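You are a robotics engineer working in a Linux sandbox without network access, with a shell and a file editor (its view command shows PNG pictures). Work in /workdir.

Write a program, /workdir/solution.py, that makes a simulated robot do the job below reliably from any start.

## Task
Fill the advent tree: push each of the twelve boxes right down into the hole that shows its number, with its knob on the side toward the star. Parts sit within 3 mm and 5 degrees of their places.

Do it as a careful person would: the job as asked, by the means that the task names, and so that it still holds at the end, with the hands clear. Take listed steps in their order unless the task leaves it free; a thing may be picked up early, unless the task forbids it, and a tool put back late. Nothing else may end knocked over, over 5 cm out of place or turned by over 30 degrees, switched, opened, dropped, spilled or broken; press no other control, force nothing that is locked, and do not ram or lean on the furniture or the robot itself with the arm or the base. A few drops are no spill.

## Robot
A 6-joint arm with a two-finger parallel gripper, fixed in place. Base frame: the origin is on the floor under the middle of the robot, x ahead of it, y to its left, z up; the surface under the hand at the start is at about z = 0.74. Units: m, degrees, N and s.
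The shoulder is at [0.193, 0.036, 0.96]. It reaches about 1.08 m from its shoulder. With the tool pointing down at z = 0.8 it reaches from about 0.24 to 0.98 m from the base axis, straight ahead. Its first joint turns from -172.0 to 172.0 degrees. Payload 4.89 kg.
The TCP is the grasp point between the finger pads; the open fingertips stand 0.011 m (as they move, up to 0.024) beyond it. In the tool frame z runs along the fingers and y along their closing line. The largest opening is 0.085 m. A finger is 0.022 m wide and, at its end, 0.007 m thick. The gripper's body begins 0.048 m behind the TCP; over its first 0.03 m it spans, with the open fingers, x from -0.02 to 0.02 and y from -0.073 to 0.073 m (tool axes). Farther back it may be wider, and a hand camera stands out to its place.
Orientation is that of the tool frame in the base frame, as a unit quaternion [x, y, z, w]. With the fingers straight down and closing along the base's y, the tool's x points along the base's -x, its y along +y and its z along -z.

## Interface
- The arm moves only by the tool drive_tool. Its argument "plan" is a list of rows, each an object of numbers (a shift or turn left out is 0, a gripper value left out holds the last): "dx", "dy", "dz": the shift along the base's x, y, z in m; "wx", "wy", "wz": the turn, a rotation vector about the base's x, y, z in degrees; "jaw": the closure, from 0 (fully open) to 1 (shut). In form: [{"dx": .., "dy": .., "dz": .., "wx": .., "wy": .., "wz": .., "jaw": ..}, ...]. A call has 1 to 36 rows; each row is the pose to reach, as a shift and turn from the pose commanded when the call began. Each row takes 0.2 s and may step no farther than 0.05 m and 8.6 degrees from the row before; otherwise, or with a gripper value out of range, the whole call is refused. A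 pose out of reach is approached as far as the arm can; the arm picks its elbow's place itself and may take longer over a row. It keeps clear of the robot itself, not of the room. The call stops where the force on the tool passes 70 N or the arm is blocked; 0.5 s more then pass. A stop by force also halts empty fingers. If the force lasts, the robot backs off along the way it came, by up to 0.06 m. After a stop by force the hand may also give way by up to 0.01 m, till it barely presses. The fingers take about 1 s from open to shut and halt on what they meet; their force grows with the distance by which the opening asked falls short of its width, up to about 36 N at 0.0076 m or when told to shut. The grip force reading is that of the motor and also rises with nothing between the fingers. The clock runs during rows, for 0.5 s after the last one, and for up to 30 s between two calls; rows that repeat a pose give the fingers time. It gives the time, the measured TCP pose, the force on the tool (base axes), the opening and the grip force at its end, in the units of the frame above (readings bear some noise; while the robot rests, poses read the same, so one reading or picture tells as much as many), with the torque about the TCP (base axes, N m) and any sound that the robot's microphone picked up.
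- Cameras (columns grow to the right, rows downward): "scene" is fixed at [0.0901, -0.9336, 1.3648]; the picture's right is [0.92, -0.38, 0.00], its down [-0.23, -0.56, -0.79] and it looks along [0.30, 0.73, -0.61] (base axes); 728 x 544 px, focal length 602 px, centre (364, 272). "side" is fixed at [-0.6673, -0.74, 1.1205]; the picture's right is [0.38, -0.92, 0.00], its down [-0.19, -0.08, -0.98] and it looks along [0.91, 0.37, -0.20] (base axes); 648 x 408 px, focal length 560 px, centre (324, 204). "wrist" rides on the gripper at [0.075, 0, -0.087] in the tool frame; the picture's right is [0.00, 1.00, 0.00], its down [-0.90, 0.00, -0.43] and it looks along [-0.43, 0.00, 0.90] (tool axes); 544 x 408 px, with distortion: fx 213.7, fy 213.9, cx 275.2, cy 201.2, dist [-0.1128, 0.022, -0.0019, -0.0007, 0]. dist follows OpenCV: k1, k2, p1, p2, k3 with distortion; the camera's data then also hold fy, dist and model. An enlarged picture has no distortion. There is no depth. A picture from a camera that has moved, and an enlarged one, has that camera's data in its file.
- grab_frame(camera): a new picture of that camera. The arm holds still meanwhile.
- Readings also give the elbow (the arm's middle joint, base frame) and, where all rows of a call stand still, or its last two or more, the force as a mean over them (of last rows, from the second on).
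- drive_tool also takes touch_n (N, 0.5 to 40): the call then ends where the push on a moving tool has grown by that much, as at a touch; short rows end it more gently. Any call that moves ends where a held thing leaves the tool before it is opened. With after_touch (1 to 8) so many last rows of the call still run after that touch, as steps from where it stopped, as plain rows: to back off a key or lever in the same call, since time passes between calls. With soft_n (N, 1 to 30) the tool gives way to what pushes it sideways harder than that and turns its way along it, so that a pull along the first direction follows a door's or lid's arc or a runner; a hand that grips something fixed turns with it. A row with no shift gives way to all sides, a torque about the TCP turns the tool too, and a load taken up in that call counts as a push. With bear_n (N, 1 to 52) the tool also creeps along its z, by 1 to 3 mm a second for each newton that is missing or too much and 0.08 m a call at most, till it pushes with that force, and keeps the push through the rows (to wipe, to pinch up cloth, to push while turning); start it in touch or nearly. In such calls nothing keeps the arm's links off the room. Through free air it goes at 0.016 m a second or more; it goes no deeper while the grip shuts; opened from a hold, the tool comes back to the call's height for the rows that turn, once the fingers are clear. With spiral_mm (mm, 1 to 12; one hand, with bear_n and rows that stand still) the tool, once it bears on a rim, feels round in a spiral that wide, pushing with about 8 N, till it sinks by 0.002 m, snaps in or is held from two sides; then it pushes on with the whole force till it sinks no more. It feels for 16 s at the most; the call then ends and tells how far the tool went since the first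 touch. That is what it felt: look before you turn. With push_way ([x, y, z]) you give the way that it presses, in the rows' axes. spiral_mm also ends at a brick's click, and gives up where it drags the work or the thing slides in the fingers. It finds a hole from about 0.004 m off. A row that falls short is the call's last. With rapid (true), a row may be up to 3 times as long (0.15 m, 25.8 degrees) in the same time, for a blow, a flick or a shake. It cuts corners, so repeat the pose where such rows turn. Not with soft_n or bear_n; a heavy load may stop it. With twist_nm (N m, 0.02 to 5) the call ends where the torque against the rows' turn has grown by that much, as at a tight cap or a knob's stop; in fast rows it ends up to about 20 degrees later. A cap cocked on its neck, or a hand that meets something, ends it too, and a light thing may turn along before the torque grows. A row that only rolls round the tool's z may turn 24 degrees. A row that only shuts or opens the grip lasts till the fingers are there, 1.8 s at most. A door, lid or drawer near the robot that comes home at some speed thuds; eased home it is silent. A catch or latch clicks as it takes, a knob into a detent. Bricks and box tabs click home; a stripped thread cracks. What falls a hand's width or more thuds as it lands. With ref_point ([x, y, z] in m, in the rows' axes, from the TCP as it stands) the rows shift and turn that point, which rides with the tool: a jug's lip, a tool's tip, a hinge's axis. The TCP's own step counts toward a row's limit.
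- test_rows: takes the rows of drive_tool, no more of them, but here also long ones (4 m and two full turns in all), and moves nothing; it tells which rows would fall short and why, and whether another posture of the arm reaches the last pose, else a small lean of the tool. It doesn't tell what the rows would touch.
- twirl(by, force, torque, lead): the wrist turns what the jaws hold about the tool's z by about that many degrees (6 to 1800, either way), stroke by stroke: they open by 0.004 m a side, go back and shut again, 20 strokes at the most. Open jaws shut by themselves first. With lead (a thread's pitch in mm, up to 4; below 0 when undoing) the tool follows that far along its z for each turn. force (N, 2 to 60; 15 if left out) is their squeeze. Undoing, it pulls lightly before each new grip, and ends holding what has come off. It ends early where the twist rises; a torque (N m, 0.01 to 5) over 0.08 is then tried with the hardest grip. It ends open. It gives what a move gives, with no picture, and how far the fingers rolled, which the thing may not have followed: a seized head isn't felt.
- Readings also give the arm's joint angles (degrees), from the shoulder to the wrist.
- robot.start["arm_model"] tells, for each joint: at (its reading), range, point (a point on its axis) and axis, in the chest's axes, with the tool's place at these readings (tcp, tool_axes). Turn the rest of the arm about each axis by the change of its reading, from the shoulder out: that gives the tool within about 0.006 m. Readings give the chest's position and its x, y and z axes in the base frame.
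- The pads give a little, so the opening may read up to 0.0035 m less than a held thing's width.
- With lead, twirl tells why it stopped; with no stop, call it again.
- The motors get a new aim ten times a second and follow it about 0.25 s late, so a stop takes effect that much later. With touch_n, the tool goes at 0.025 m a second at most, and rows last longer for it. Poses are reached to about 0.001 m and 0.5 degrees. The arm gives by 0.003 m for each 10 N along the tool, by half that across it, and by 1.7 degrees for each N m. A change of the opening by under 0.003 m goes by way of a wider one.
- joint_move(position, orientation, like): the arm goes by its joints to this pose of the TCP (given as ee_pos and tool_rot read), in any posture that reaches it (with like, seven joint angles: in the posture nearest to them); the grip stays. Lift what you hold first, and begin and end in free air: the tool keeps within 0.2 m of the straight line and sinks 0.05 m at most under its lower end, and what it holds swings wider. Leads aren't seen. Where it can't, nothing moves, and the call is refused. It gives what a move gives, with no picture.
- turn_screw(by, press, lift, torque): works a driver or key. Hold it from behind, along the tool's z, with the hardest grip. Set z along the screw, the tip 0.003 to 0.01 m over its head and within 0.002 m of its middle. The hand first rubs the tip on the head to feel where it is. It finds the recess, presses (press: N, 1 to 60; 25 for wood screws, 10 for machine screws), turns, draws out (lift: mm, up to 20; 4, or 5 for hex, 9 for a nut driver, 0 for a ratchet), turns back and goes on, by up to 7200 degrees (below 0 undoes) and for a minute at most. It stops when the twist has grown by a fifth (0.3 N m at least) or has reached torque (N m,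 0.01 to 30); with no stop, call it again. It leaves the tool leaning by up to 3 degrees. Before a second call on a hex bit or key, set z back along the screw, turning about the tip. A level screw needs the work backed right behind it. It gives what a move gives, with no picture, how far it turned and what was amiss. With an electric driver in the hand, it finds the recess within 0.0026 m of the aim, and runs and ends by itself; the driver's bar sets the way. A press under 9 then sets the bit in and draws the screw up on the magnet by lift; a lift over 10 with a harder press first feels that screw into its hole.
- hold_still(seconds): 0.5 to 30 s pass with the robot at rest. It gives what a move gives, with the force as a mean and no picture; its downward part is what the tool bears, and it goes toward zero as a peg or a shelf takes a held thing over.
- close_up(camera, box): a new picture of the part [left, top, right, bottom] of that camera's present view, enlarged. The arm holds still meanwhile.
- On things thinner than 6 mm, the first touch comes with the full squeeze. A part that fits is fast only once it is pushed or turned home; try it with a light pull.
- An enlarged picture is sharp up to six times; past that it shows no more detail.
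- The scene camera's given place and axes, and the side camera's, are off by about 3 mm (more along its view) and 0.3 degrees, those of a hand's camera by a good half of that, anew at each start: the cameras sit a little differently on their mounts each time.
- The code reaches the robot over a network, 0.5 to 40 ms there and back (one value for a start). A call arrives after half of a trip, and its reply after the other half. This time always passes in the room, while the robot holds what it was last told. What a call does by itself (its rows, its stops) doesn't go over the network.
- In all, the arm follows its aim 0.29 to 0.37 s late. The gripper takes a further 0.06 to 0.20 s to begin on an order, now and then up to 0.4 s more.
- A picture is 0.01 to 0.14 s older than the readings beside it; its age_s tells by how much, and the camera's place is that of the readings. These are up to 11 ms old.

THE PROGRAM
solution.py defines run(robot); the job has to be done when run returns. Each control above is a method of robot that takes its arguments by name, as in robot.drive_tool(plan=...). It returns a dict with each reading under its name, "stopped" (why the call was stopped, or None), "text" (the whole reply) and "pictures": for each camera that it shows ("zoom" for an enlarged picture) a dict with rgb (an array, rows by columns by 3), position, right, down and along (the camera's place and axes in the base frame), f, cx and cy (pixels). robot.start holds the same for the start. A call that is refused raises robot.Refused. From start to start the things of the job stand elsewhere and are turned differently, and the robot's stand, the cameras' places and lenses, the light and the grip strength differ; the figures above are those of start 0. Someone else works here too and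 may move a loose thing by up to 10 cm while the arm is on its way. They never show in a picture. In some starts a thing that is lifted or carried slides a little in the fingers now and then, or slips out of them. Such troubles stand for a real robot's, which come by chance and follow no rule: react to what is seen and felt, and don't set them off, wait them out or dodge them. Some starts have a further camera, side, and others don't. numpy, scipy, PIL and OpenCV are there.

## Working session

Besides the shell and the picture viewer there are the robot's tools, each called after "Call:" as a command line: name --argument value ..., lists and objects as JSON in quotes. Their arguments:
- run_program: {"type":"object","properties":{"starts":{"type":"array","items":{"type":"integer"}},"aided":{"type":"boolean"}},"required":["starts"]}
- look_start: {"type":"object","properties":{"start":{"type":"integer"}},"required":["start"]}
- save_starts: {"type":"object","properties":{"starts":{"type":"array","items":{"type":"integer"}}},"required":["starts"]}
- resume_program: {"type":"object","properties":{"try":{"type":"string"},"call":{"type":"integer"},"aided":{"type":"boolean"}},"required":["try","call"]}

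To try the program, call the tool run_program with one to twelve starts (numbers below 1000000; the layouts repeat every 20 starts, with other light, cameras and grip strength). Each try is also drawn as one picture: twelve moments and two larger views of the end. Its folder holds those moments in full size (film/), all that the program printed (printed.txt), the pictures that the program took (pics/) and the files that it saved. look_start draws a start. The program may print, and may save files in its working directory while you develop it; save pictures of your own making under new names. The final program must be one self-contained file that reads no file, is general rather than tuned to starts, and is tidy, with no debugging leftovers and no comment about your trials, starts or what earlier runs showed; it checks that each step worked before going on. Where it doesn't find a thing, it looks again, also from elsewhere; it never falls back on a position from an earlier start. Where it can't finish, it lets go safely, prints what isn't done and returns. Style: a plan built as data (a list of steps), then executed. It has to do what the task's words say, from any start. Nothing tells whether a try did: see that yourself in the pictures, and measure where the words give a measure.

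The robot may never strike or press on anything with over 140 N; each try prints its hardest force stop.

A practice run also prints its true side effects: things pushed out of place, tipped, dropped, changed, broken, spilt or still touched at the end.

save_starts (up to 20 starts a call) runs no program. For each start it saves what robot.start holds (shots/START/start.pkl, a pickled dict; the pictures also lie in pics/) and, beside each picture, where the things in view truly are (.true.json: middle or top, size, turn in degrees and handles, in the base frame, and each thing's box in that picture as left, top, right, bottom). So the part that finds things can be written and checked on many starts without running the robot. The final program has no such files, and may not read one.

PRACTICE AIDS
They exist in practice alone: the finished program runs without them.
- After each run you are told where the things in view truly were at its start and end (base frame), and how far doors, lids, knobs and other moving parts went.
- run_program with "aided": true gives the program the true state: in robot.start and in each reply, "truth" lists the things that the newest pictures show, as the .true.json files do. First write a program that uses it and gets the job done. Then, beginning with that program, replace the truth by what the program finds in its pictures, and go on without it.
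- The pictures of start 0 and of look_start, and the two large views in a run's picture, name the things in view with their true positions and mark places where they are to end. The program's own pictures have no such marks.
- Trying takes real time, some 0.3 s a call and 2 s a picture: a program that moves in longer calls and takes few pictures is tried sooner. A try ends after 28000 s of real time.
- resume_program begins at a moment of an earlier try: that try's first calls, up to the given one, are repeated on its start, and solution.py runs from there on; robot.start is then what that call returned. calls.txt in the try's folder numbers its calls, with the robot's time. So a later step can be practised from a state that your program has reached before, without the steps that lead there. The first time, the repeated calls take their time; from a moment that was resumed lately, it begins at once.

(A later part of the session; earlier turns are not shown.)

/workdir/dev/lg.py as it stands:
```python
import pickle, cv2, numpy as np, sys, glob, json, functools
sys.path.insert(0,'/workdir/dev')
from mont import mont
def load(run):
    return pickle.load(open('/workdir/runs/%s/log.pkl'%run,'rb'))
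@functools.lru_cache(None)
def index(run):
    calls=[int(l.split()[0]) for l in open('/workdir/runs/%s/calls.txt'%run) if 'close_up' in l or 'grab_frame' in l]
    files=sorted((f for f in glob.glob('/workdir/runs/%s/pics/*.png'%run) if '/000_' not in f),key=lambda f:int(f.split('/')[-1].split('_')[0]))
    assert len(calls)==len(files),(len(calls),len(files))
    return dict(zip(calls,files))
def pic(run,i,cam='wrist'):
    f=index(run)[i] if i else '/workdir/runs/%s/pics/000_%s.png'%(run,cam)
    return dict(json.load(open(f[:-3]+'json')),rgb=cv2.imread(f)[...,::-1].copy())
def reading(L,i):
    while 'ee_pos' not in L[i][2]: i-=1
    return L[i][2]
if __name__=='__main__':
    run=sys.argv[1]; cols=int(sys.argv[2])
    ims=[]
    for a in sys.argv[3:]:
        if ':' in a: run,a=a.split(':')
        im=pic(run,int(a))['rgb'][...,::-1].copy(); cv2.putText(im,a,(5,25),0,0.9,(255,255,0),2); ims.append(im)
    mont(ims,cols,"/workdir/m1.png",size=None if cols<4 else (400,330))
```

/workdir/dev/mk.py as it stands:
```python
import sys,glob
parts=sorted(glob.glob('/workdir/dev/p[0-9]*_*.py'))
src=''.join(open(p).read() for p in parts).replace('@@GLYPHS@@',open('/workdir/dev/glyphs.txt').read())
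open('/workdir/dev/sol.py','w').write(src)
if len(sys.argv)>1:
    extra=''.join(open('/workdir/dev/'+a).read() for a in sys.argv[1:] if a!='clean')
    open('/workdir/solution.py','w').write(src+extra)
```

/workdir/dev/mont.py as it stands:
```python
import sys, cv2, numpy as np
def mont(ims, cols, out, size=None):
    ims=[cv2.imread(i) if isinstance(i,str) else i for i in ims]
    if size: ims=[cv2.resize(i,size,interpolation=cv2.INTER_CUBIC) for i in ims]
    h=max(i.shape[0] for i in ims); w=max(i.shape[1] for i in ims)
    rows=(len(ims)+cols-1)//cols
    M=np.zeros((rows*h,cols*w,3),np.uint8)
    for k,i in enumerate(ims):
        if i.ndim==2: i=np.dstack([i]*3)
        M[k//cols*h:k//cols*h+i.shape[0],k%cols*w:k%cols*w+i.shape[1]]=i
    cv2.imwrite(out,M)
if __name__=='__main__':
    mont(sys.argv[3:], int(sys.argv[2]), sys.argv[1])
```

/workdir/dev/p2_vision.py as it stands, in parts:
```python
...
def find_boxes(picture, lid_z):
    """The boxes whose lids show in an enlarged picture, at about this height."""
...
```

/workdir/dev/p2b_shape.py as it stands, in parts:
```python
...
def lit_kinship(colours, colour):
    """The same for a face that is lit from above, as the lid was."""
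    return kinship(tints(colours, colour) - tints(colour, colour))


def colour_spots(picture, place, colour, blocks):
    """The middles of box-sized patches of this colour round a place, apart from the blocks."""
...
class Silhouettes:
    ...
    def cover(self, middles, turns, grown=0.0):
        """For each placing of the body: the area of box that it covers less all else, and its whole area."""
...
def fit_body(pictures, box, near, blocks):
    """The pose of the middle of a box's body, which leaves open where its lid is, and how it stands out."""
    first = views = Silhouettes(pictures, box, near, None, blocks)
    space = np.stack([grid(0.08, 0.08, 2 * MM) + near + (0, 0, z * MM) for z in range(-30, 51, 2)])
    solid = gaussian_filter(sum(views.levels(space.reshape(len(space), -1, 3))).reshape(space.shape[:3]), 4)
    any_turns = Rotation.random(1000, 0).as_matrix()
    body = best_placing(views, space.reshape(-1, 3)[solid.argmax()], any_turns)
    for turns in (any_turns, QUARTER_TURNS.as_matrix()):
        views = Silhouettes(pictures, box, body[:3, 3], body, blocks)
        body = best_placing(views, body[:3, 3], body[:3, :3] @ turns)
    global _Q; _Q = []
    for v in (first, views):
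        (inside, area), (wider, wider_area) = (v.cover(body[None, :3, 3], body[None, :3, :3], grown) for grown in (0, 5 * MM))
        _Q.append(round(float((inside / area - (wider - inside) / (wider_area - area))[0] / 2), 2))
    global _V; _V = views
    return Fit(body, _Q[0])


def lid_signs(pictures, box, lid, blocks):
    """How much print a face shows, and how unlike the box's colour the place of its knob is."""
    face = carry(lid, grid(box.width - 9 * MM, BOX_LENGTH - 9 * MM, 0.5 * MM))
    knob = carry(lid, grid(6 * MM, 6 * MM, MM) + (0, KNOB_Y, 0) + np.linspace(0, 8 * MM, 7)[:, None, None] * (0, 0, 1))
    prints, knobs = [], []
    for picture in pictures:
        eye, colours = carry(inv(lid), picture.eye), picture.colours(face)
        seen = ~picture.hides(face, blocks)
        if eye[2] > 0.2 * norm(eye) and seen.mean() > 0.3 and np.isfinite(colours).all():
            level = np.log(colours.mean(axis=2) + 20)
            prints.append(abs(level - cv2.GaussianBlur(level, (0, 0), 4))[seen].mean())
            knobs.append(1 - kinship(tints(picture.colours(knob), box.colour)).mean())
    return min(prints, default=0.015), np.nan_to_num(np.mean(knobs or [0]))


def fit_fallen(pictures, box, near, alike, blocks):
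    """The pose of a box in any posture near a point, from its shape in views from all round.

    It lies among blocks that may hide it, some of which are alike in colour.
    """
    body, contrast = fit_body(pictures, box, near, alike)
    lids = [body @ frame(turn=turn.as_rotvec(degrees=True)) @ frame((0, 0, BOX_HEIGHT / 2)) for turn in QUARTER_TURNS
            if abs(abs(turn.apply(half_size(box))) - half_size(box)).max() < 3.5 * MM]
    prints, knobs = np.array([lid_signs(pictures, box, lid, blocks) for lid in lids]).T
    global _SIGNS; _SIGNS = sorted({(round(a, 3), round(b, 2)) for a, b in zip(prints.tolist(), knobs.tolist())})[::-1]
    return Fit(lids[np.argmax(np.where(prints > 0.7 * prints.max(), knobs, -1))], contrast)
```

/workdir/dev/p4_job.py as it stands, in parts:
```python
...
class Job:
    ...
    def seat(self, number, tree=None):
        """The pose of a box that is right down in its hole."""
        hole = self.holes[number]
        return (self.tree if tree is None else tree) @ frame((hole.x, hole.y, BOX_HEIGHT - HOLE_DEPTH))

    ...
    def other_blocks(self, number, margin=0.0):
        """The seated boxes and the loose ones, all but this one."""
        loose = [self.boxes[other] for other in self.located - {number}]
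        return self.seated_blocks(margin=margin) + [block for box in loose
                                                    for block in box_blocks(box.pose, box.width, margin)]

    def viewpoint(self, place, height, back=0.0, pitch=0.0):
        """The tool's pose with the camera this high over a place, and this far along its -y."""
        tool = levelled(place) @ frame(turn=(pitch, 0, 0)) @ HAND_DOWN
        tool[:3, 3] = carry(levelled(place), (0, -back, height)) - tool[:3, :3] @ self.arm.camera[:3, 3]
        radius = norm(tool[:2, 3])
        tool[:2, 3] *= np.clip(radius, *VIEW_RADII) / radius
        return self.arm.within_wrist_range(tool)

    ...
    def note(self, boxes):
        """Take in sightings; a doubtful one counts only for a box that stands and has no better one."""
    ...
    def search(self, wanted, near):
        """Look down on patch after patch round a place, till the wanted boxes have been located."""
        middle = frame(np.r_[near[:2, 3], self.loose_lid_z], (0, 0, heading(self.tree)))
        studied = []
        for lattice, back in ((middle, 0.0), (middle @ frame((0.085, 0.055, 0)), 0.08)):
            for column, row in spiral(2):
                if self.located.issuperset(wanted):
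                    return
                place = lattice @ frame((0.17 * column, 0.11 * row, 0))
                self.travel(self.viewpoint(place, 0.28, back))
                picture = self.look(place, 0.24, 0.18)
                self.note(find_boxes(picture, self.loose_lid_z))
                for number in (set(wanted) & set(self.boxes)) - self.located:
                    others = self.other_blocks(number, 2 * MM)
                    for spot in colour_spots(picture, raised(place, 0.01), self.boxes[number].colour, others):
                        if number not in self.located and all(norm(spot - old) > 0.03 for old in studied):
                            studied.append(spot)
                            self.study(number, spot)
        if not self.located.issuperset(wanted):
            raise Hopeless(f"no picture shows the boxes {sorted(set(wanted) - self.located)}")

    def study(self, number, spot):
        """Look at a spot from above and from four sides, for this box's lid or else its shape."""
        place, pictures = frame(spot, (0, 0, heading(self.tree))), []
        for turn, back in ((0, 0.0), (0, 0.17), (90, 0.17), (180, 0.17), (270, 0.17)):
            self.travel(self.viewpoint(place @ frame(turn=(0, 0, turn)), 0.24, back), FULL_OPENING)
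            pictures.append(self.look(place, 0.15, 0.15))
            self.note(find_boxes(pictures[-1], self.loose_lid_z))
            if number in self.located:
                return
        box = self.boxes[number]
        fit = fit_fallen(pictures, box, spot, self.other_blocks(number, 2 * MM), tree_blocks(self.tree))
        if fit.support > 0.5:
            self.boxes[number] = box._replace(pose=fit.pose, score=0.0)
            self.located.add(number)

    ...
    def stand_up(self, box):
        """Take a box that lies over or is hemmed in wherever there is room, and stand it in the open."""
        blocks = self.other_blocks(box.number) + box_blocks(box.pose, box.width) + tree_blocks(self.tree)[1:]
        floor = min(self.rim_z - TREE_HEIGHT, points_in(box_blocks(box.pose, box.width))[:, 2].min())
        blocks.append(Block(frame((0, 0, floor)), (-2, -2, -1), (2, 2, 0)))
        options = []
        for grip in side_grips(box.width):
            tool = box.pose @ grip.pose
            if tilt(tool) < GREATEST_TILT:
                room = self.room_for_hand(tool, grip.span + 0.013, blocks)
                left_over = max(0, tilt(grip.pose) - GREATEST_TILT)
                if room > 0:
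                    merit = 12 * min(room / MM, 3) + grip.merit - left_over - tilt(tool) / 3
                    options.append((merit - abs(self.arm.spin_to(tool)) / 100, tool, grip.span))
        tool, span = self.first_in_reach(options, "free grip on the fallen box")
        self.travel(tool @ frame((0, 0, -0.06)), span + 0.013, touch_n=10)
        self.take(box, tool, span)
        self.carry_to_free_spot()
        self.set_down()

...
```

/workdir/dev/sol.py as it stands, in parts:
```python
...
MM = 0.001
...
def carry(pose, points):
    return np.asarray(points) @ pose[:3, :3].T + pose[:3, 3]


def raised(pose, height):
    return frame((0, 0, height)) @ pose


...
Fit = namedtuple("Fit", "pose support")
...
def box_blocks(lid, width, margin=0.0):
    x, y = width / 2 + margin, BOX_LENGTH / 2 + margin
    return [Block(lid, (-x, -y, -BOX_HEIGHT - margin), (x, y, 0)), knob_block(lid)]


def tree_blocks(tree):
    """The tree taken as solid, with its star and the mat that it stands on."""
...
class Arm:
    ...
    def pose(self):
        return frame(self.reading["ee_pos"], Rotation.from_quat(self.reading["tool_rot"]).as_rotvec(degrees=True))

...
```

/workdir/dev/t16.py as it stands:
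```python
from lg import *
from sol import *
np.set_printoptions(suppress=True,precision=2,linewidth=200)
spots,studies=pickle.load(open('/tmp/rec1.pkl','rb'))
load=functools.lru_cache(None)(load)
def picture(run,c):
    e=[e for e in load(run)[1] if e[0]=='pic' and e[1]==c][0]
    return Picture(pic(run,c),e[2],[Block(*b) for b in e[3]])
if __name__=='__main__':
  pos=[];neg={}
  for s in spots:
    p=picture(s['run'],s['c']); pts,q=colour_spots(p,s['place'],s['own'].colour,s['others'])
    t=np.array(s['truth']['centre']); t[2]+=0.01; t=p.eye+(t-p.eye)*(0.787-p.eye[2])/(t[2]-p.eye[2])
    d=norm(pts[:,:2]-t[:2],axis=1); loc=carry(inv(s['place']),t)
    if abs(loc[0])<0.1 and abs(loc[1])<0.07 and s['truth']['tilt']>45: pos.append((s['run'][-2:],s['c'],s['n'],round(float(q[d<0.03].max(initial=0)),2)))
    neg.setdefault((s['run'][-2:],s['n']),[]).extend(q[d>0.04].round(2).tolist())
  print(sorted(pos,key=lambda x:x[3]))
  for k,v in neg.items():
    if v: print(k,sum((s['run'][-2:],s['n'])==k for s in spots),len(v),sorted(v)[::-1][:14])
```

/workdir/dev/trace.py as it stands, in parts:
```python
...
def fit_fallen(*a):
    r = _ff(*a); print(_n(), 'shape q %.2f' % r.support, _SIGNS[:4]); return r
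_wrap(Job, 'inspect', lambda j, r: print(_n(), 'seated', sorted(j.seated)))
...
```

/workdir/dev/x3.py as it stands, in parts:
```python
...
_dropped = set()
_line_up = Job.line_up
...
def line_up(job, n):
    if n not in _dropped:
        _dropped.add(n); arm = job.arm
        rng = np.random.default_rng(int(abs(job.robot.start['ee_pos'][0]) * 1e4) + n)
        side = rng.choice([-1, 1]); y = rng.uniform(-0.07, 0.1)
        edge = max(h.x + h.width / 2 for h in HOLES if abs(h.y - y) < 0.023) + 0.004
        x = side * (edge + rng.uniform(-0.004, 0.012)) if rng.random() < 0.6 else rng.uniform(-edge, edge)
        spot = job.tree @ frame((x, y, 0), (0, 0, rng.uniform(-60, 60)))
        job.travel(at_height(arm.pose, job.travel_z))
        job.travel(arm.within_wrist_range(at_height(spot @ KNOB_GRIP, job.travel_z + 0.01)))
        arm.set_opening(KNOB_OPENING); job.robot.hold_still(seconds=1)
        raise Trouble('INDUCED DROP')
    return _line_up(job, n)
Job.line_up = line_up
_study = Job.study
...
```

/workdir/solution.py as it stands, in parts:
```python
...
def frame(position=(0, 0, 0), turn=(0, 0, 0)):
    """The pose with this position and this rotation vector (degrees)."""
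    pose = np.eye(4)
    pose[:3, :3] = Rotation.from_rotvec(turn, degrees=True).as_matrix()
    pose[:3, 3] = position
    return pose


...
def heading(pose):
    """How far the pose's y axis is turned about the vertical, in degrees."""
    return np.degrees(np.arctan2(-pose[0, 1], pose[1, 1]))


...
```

```bash
cd /workdir/dev; cat /tmp/bash_jobs.1000/3feda8244967/stdout | tail -2; python3 - <<'EOF'
s=open('p2b_shape.py').read()
old=s[s.index("    global _Q; _Q = []"):s.index("def lid_signs")]
s=s.replace(old,'''    (inside, area), (wider, wider_area) = (first.cover(body[None, :3, 3], body[None, :3, :3], grown)
                                           for grown in (0, 5 * MM))
    return Fit(body, (inside / area - (wider - inside) / (wider_area - area))[0] / 2)


''')
i=s.index("    global _SIGNS"); j=s.index("\n",i)+1
s=s[:i]+s[j:]
open('p2b_shape.py','w').write(s)

s=open('p4_job.py').read()
s=s.replace('''    def viewpoint(self''','''    def alike_blocks(self, number):
        """What shows of the other boxes that have this one's colour."""
        blocks = []
        for other in (self.located | self.seated) - {number}:
            box = self.boxes[other]
            if lit_kinship(box.colour, self.boxes[number].colour) > 0.2:
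                body, knob = box_blocks(self.seat(other) if other in self.seated else box.pose, box.width, 2 * MM)
                blocks += [body._replace(low=(*body.low[:2], -2 * MM)) if other in self.seated else body, knob]
        return blocks

    def viewpoint(self''')
old=s[s.index("                self.note(find_boxes(picture, self.loose_lid_z))\n                for number"):s.index("        if not self.located.issuperset(wanted):\n            raise Hopeless")]
s=s.replace(old,'''                seen = find_boxes(picture, self.loose_lid_z)
                self.note(seen)
                for number in (set(wanted) & set(self.boxes)) - self.located:
                    spots = colour_spots(picture, raised(place, 0.01), self.boxes[number].colour,
                                         self.alike_blocks(number))
                    for spot in [box.pose[:3, 3] for box in seen if box.number == number] + list(spots):
                        if number not in self.located and all(norm(spot - old) > 0.03 for old in studied):
                            studied.append(spot)
                            self.study(number, spot)
''')
s=s.replace('''        box = self.boxes[number]
        fit = fit_fallen(pictures, box, spot, self.other_blocks(number, 2 * MM), tree_blocks(self.tree))
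        if fit.support > 0.5:
''','''        box, blocks = self.boxes[number], self.other_blocks(number, 2 * MM) + tree_blocks(self.tree)
        fit = fit_fallen(pictures, box, spot, self.alike_blocks(number), blocks)
        if fit.support > 0.38:
''')
s=s.replace('''                if room > 0:
                    merit = 12 * min(room / MM, 3)''','''                if room > -2.5 * MM:
                    merit = 12 * min(room / MM, 3) - 100 * (room < 0)''')
open('p4_job.py','w').write(s)
s=open('trace.py').read()
s=s.replace(", _SIGNS[:4])",")")
open('trace.py','w').write(s)
EOF
grep -n "room < 0" -B3 -A3 p4_job.py; python3 mk.py x3.py trace.py; python3 -c "import sol"; grep -n "" /workdir/runs/010_start28/printed.txt | grep -n -i "box 6\|picked 6\|studied 6" | head -30
```

```text
102 28 11 1132 tilt 90 | one: q 0.91 off-flat 1 [1.9 7.8 2.1] | EM: q 0.89 off-flat 1 [2.  7.6 1.7]
[(0.23, 7, 87), (0.22, 9, 51), (0.19, 7, 90), (0.18, 9, 18), (0.17, 9, 48), (0.17, 9, 42), (0.15, 9, 24), (0.15, 7, 84)]
278-                room = self.room_for_hand(tool, grip.span + 0.013, blocks)
279-                left_over = max(0, tilt(grip.pose) - GREATEST_TILT)
280-                if room > -2.5 * MM:
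281:                    merit = 12 * min(room / MM, 3) - 100 * (room < 0) + grip.merit - left_over - tilt(tool) / 3
282-                    options.append((merit - abs(self.arm.spin_to(tool)) / 100, tool, grip.span))
283-        tool, span = self.first_in_reach(options, "free grip on the fallen box")
284-        self.travel(tool @ frame((0, 0, -0.06)), span + 0.013, touch_n=10)
112:112:#360 picked 6 t 576.7 real 485 q6 -51.5 gap 0.0114 hand [-0.49  0.12  0.08 -0.43  0.01  0.09]
113:113:put box 6 into its hole: INDUCED DROP
128:128:#425 studied 6 [1083. -212.  788.] False l0 [ 634. -373.  840.] s0.97
131:131:#436 studied 6 [ 945. -245.  788.] False l0 [ 634. -373.  840.] s0.97
134:134:#447 studied 6 [1017. -193.  788.] False l0 [ 634. -373.  840.] s0.97
137:137:#460 studied 6 [ 980. -284.  788.] False l0 [ 634. -373.  840.] s0.97
151:151:#519 studied 6 [1045. -253.  788.] False l0 [ 634. -373.  840.] s0.97
154:154:#532 studied 6 [1003. -309.  788.] False l0 [ 634. -373.  840.] s0.97
156:156:put box 6 into its hole: no picture shows the boxes [6]
335:335:#1068 free grip on the fallen box 68 best 13.241 chosen 13.241 [ 529. -384.  818.] z [ 0.24  0.36 -0.9 ] x [-0.32 -0.85 -0.42] (0.056,)
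358:358:#1133 free grip on the fallen box 68 best 27.368 chosen 27.368 [ 541. -445.  782.] z [ 0.11  0.49 -0.86] x [0.2  0.84 0.5 ] (0.044,)
393:393:#1294 studied 6 [ 945. -241.  788.] False l0 [ 634. -373.  840.] s0.97
396:396:#1305 studied 6 [1016. -193.  788.] False l0 [ 634. -373.  840.] s0.97
399:399:#1316 studied 6 [1120. -204.  788.] False l0 [ 634. -373.  840.] s0.97
402:402:#1329 studied 6 [ 981. -285.  788.] False l0 [ 634. -373.  840.] s0.97
411:411:#1388 studied 6 [1041. -245.  788.] False l0 [ 634. -373.  840.] s0.97
414:414:#1401 studied 6 [ 987. -213.  788.] False l0 [ 634. -373.  840.] s0.97
415:415:put box 6 into its hole: no picture shows the boxes [6]
```

```bash
cd /workdir/dev; python3 - <<'EOF'
from lg import *
L,E=load('010_start28')
last=None
for i,l in enumerate(L):
    for t in l[2].get('truth',[]):
        if 'six' in t['name'] and t!=last: print(i,t); last=t
EOF
sed -n 113,135p /workdir/runs/010_start28/printed.txt | cut -c1-200; ls /workdir/runs/010_start28
```

```text
0 {'name': 'day six box', 'centre': [0.455, -0.48, 0.77], 'size': [0.034, 0.038, 0.042], 'yaw': -101.0, 'tilt': 0, 'foot_top_z': [0.749, 0.791]}
361 {'name': 'day six box', 'centre': [0.455, -0.48, 0.831], 'size': [0.034, 0.038, 0.042], 'yaw': -101.0, 'tilt': 0, 'foot_top_z': [0.81, 0.852]}
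362 {'name': 'day six box', 'centre': [0.455, -0.48, 0.83], 'size': [0.034, 0.038, 0.042], 'yaw': -101.0, 'tilt': 0, 'foot_top_z': [0.809, 0.851]}
363 {'name': 'day six box', 'centre': [0.634, -0.372, 0.839], 'size': [0.034, 0.038, 0.042], 'yaw': -141.0, 'tilt': 1, 'foot_top_z': [0.818, 0.86]}
364 {'name': 'day six box', 'centre': [0.672, -0.363, 0.766], 'size': [0.034, 0.038, 0.042], 'yaw': 41.0, 'tilt': 90, 'foot_top_z': [0.749, 0.783]}
541 {'name': 'day six box', 'centre': [0.672, -0.363, 0.766], 'size': [0.034, 0.038, 0.042], 'yaw': -26.0, 'tilt': 90, 'foot_top_z': [0.749, 0.783]}
879 {'name': 'day six box', 'centre': [0.672, -0.363, 0.766], 'size': [0.034, 0.038, 0.042], 'yaw': -29.0, 'tilt': 90, 'foot_top_z': [0.749, 0.783]}
880 {'name': 'day six box', 'centre': [0.672, -0.363, 0.766], 'size': [0.034, 0.038, 0.042], 'yaw': -27.0, 'tilt': 90, 'foot_top_z': [0.749, 0.783]}
891 {'name': 'day six box', 'centre': [0.672, -0.363, 0.766], 'size': [0.034, 0.038, 0.042], 'yaw': -26.0, 'tilt': 90, 'foot_top_z': [0.749, 0.783]}
904 {'name': 'day six box', 'centre': [0.672, -0.363, 0.766], 'size': [0.034, 0.038, 0.042], 'yaw': -23.0, 'tilt': 90, 'foot_top_z': [0.749, 0.783]}
907 {'name': 'day six box', 'centre': [0.672, -0.363, 0.766], 'size': [0.034, 0.038, 0.042], 'yaw': -25.0, 'tilt': 90, 'foot_top_z': [0.749, 0.783]}
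919 {'name': 'day six box', 'centre': [0.672, -0.363, 0.766], 'size': [0.034, 0.038, 0.042], 'yaw': -24.0, 'tilt': 90, 'foot_top_z': [0.749, 0.783]}
925 {'name': 'day six box', 'centre': [0.672, -0.363, 0.766], 'size': [0.034, 0.038, 0.042], 'yaw': 63.0, 'tilt': 90, 'foot_top_z': [0.749, 0.783]}
936 {'name': 'day six box', 'centre': [0.672, -0.363, 0.766], 'size': [0.034, 0.038, 0.042], 'yaw': -61.0, 'tilt': 90, 'foot_top_z': [0.749, 0.783]}
938 {'name': 'day six box', 'centre': [0.672, -0.363, 0.766], 'size': [0.034, 0.038, 0.042], 'yaw': -29.0, 'tilt': 90, 'foot_top_z': [0.749, 0.783]}
945 {'name': 'day six box', 'centre': [0.672, -0.363, 0.766], 'size': [0.034, 0.038, 0.042], 'yaw': -24.0, 'tilt': 90, 'foot_top_z': [0.749, 0.783]}
961 {'name': 'day six box', 'centre': [0.672, -0.363, 0.766], 'size': [0.034, 0.038, 0.042], 'yaw': -22.0, 'tilt': 90, 'foot_top_z': [0.749, 0.783]}
963 {'name': 'day six box', 'centre': [0.672, -0.363, 0.766], 'size': [0.034, 0.038, 0.042], 'yaw': -21.0, 'tilt': 90, 'foot_top_z': [0.749, 0.783]}
964 {'name': 'day six box', 'centre': [0.672, -0.363, 0.766], 'size': [0.034, 0.038, 0.042], 'yaw': -23.0, 'tilt': 90, 'foot_top_z': [0.749, 0.783]}
973 {'name': 'day six box', 'centre': [0.672, -0.363, 0.766], 'size': [0.034, 0.038, 0.042], 'yaw': -24.0, 'tilt': 90, 'foot_top_z': [0.749, 0.783]}
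977 {'name': 'day six box', 'centre': [0.672, -0.363, 0.766], 'size': [0.034, 0.038, 0.042], 'yaw': -23.0, 'tilt': 90, 'foot_top_z': [0.749, 0.783]}
1000 {'name': 'day six box', 'centre': [0.672, -0.363, 0.766], 'size': [0.034, 0.038, 0.042], 'yaw': -21.0, 'tilt': 90, 'foot_top_z': [0.749, 0.783]}
1001 {'name': 'day six box', 'centre': [0.672, -0.363, 0.766], 'size': [0.034, 0.038, 0.042], 'yaw': -22.0, 'tilt': 90, 'foot_top_z': [0.749, 0.783]}
1002 {'name': 'day six box', 'centre': [0.672, -0.363, 0.766], 'size': [0.034, 0.038, 0.042], 'yaw': -24.0, 'tilt': 90, 'foot_top_z': [0.749, 0.783]}
1007 {'name': 'day six box', 'centre': [0.672, -0.363, 0.766], 'size': [0.034, 0.038, 0.042], 'yaw': -22.0, 'tilt': 90, 'foot_top_z': [0.749, 0.783]}
1008 {'name': 'day six box', 'centre': [0.672, -0.363, 0.766], 'size': [0.034, 0.038, 0.042], 'yaw': -23.0, 'tilt': 90, 'foot_top_z': [0.749, 0.783]}
1017 {'name': 'day six box', 'centre': [0.672, -0.363, 0.766], 'size': [0.034, 0.038, 0.042], 'yaw': -24.0, 'tilt': 90, 'foot_top_z': [0.749, 0.783]}
1039 {'name': 'day six box', 'centre': [0.672, -0.363, 0.766], 'size': [0.034, 0.038, 0.042], 'yaw': -22.0, 'tilt': 90, 'foot_top_z': [0.749, 0.783]}
1042 {'name': 'day six box', 'centre': [0.672, -0.363, 0.766], 'size': [0.034, 0.038, 0.042], 'yaw': -23.0, 'tilt': 90, 'foot_top_z': [0.749, 0.783]}
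1049 {'name': 'day six box', 'centre': [0.672, -0.363, 0.766], 'size': [0.034, 0.038, 0.042], 'yaw': -24.0, 'tilt': 90, 'foot_top_z': [0.749, 0.783]}
1051 {'name': 'day six box', 'centre': [0.672, -0.363, 0.766], 'size': [0.034, 0.038, 0.042], 'yaw': -23.0, 'tilt': 90, 'foot_top_z': [0.749, 0.783]}
1055 {'name': 'day six box', 'centre': [0.672, -0.363, 0.766], 'size': [0.034, 0.038, 0.042], 'yaw': -24.0, 'tilt': 90, 'foot_top_z': [0.749, 0.783]}
1072 {'name': 'day six box', 'centre': [0.672, -0.363, 0.766], 'size': [0.034, 0.038, 0.042], 'yaw': -23.0, 'tilt': 90, 'foot_top_z': [0.749, 0.783]}
1079 {'name': 'day six box', 'centre': [0.672, -0.363, 0.766], 'size': [0.034, 0.038, 0.042], 'yaw': -29.0, 'tilt': 90, 'foot_top_z': [0.749, 0.783]}
1080 {'name': 'day six box', 'centre': [0.672, -0.363, 0.766], 'size': [0.034, 0.038, 0.042], 'yaw': -24.0, 'tilt': 90, 'foot_top_z': [0.749, 0.783]}
1088 {'name': 'day six box', 'centre': [0.672, -0.363, 0.766], 'size': [0.034, 0.038, 0.042], 'yaw': -26.0, 'tilt': 90, 'foot_top_z': [0.749, 0.783]}
1090 {'name': 'day six box', 'centre': [0.672, -0.363, 0.766], 'size': [0.034, 0.038, 0.042], 'yaw': -23.0, 'tilt': 90, 'foot_top_z': [0.749, 0.783]}
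1138 {'name': 'day six box', 'centre': [0.672, -0.363, 0.766], 'size': [0.034, 0.038, 0.042], 'yaw': -24.0, 'tilt': 90, 'foot_top_z': [0.749, 0.783]}
1140 {'name': 'day six box', 'centre': [0.672, -0.363, 0.766], 'size': [0.034, 0.038, 0.042], 'yaw': -23.0, 'tilt': 90, 'foot_top_z': [0.749, 0.783]}
1145 {'name': 'day six box', 'centre': [0.672, -0.363, 0.766], 'size': [0.034, 0.038, 0.042], 'yaw': -32.0, 'tilt': 90, 'foot_top_z': [0.749, 0.783]}
1146 {'name': 'day six box', 'centre': [0.672, -0.363, 0.766], 'size': [0.034, 0.038, 0.042], 'yaw': -24.0, 'tilt': 90, 'foot_top_z': [0.749, 0.783]}
1155 {'name': 'day six box', 'centre': [0.672, -0.363, 0.766], 'size': [0.034, 0.038, 0.042], 'yaw': -23.0, 'tilt': 90, 'foot_top_z': [0.749, 0.783]}
1164 {'name': 'day six box', 'centre': [0.672, -0.363, 0.766], 'size': [0.034, 0.038, 0.042], 'yaw': -21.0, 'tilt': 90, 'foot_top_z': [0.749, 0.783]}
1166 {'name': 'day six box', 'centre': [0.672, -0.363, 0.766], 'size': [0.034, 0.038, 0.042], 'yaw': -20.0, 'tilt': 90, 'foot_top_z': [0.749, 0.783]}
1167 {'name': 'day six box', 'centre': [0.672, -0.363, 0.766], 'size': [0.034, 0.038, 0.042], 'yaw': -22.0, 'tilt': 90, 'foot_top_z': [0.749, 0.783]}
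1180 {'name': 'day six box', 'centre': [0.672, -0.363, 0.766], 'size': [0.034, 0.038, 0.042], 'yaw': -23.0, 'tilt': 90, 'foot_top_z': [0.749, 0.783]}
1194 {'name': 'day six box', 'centre': [0.672, -0.363, 0.766], 'size': [0.034, 0.038, 0.042], 'yaw': -22.0, 'tilt': 90, 'foot_top_z': [0.749, 0.783]}
1206 {'name': 'day six box', 'centre': [0.672, -0.363, 0.766], 'size': [0.034, 0.038, 0.042], 'yaw': -21.0, 'tilt': 90, 'foot_top_z': [0.749, 0.783]}
1207 {'name': 'day six box', 'centre': [0.672, -0.363, 0.766], 'size': [0.034, 0.038, 0.042], 'yaw': -22.0, 'tilt': 90, 'foot_top_z': [0.749, 0.783]}
1223 {'name': 'day six box', 'centre': [0.672, -0.363, 0.766], 'size': [0.034, 0.038, 0.042], 'yaw': -20.0, 'tilt': 90, 'foot_top_z': [0.749, 0.783]}
1225 {'name': 'day six box', 'centre': [0.672, -0.363, 0.766], 'size': [0.034, 0.038, 0.042], 'yaw': -19.0, 'tilt': 90, 'foot_top_z': [0.749, 0.783]}
1226 {'name': 'day six box', 'centre': [0.672, -0.363, 0.766], 'size': [0.034, 0.038, 0.042], 'yaw': -21.0, 'tilt': 90, 'foot_top_z': [0.749, 0.783]}
put box 6 into its hole: INDUCED DROP
   #370 saw 1:[ 620. -400.  784.] l1 h-135 s0.98 2:[ 606. -352.  783.] l0 h-135 s0.97 4:[ 594. -303.  783.] l2 h-135 s0.91 5:[ 559. -340.  783.] l2 h-135 s0.94 11:[ 763. -330.  778.] l0 h-68 s0.98 3:[
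   #372 saw 9:[ 764. -195.  777.] l0 h97 s0.93 7:[ 686. -226.  777.] l1 h-45 s0.91
   #374 saw 2:[ 607. -352.  783.] l1 h-135 s0.97 5:[ 559. -340.  782.] l3 h-135 s0.97 4:[ 595. -303.  783.] l2 h-135 s0.95 7:[ 686. -225.  778.] l1 h-45 s0.97
   #376 saw 5:[ 559. -339.  784.] l0 h-135 s0.95 12:[ 321. -404.  777.] l0 h-53 s0.90
   #380 saw 8:[ 485. -639.  777.] l0 h1 s0.91
   #384 saw 11:[ 763. -331.  777.] l0 h-68 s0.98
   #386 saw 11:[ 763. -331.  777.] l0 h-68 s0.98 9:[ 764. -195.  777.] l0 h97 s0.97 7:[ 686. -226.  777.] l0 h-45 s0.97
   #396 saw 12:[ 321. -404.  777.] l0 h-53 s0.97
   #398 saw 12:[ 322. -404.  778.] l0 h-53 s0.97 10:[ 247. -471.  778.] l0 h-16 s0.97
   #400 saw 12:[ 321. -403.  776.] l1 h-53 s0.93
   #402 saw 8:[ 486. -639.  778.] l0 h1 s0.92
   #404 saw 8:[ 485. -639.  777.] l0 h1 s0.98
#425 shape q 0.14 [(0.063, 0.26), (0.063, 0.16), (0.015, 0.0)]
TRUTH 6 [([0.672, -0.363, 0.766], 90)]
#425 studied 6 [1083. -212.  788.] False l0 [ 634. -373.  840.] s0.97
#436 shape q 0.16 [(0.045, 0.25), (0.045, 0.22), (0.015, 0.0)]
TRUTH 6 [([0.672, -0.363, 0.766], 90)]
#436 studied 6 [ 945. -245.  788.] False l0 [ 634. -373.  840.] s0.97
#447 shape q 0.10 [(0.07, 0.11), (0.07, 0.1), (0.065, 0.62), (0.065, 0.57)]
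TRUTH 6 [([0.672, -0.363, 0.766], 90)]
#447 studied 6 [1017. -193.  788.] False l0 [ 634. -373.  840.] s0.97
#460 shape q 0.12 [(0.104, 0.22), (0.104, 0.0), (0.069, 0.89), (0.069, 0.3)]
calls.txt
film
film.png
log.pkl
pics
printed.txt
solution.py
```

```bash
cd /workdir/dev; python3 - <<'EOF'
s=open('t16.py').read()
i=s.index("if __name__")
s=s[:i]+'''if __name__=='__main__':
  pos=[];neg={}
  for s in spots:
    p=picture(s['run'],s['c']); pts=colour_spots(p,s['place'],s['own'].colour,s['alike'])
    t=np.array(s['truth']['centre']); t[2]+=0.01; t=p.eye+(t-p.eye)*(0.787-p.eye[2])/(t[2]-p.eye[2])
    d=norm(pts[:,:2]-t[:2],axis=1); loc=carry(inv(s['place']),t)
    if abs(loc[0])<0.1 and abs(loc[1])<0.07 and s['truth']['tilt']>45: pos.append((s['run'][-2:],s['c'],s['n'],bool((d<0.03).any())))
    neg.setdefault((s['run'][-2:],s['n']),[]).extend(pts[d>0.04][:,:2].round(2).tolist())
  print(len(pos),[p for p in pos if not p[3]],[p for p in pos if p[0]=='28' and p[2] in (6,7)])
  for k,v in neg.items():
    if v: print(k,sum((s['run'][-2:],s['n'])==k for s in spots),len(v),v[:14])
'''
open('t16.py','w').write(s)
EOF
python3 t16.py
```

```text
36 [('25', 883, 9, False), ('26', 310, 6, False), ('26', 406, 7, False)] [('28', 370, 6, True), ('28', 480, 6, True), ('28', 1239, 6, True), ('28', 1349, 6, True)]
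('25', 3) 6 4 [[0.53, -0.23], [0.54, -0.27], [0.54, -0.23], [0.53, 0.0]]
('25', 4) 1 1 [[0.33, -0.28]]
('25', 9) 50 12 [[0.4, -0.12], [0.28, -0.23], [0.25, -0.26], [0.46, 0.07], [0.21, -0.18], [0.14, -0.36], [0.89, -0.15], [0.45, -0.02], [0.31, -0.17], [0.27, -0.22], [0.15, -0.33], [0.21, -0.28]]
('25', 10) 2 2 [[0.52, -0.12], [0.58, -0.11]]
('25', 12) 5 7 [[0.48, -0.3], [0.59, -0.22], [0.58, -0.18], [0.61, -0.21], [0.59, -0.17], [0.46, -0.29], [0.46, -0.42]]
('26', 4) 2 2 [[0.71, 0.2], [0.68, -0.0]]
('26', 10) 2 3 [[0.75, 0.18], [0.71, 0.2], [0.67, 0.21]]
('26', 12) 2 2 [[0.63, 0.24], [0.6, 0.28]]
('28', 6) 100 13 [[1.09, -0.21], [1.02, -0.2], [0.97, -0.25], [0.97, -0.25], [1.0, -0.31], [0.97, -0.23], [0.95, -0.23], [1.01, -0.19], [0.95, -0.25], [1.09, -0.21], [0.97, -0.25], [1.0, -0.31], [0.97, -0.22]]
('28', 7) 27 8 [[0.58, -0.25], [0.67, 0.03], [0.59, -0.06], [0.5, -0.14], [0.39, -0.27], [0.27, -0.37], [0.95, -0.21], [0.95, -0.21]]
('28', 10) 2 3 [[0.61, -0.28], [0.54, -0.24], [0.49, -0.4]]
('28', 11) 2 1 [[0.65, -0.37]]
('28', 12) 1 2 [[0.64, -0.35], [0.66, -0.41]]
```

```bash
cd /workdir/dev; python3 - <<'EOF'
s=open('x3.py').read()
s=s.replace("""    return _line_up(job, n)
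""","""    if n in (4, 9) and -n not in _dropped:
        _dropped.add(-n); rng = np.random.default_rng(int(abs(job.robot.start['ee_pos'][0]) * 1e4) + n)
        a, r = rng.uniform(0, 6.28), rng.uniform(0.02, 0.1)
        print('TRUE TREE', job.tree[:3, 3], heading(job.tree), 'falsified by', r)
        job.tree = job.tree @ frame((r * np.cos(a), r * np.sin(a), 0), (0, 0, rng.uniform(-12, 12)))
    return _line_up(job, n)
""")
open('x3.py','w').write(s)
EOF
python3 mk.py x3.py trace.py; python3 -c "
import ast;ast.parse(open('/workdir/solution.py').read())"
```

```text
(no output)
```

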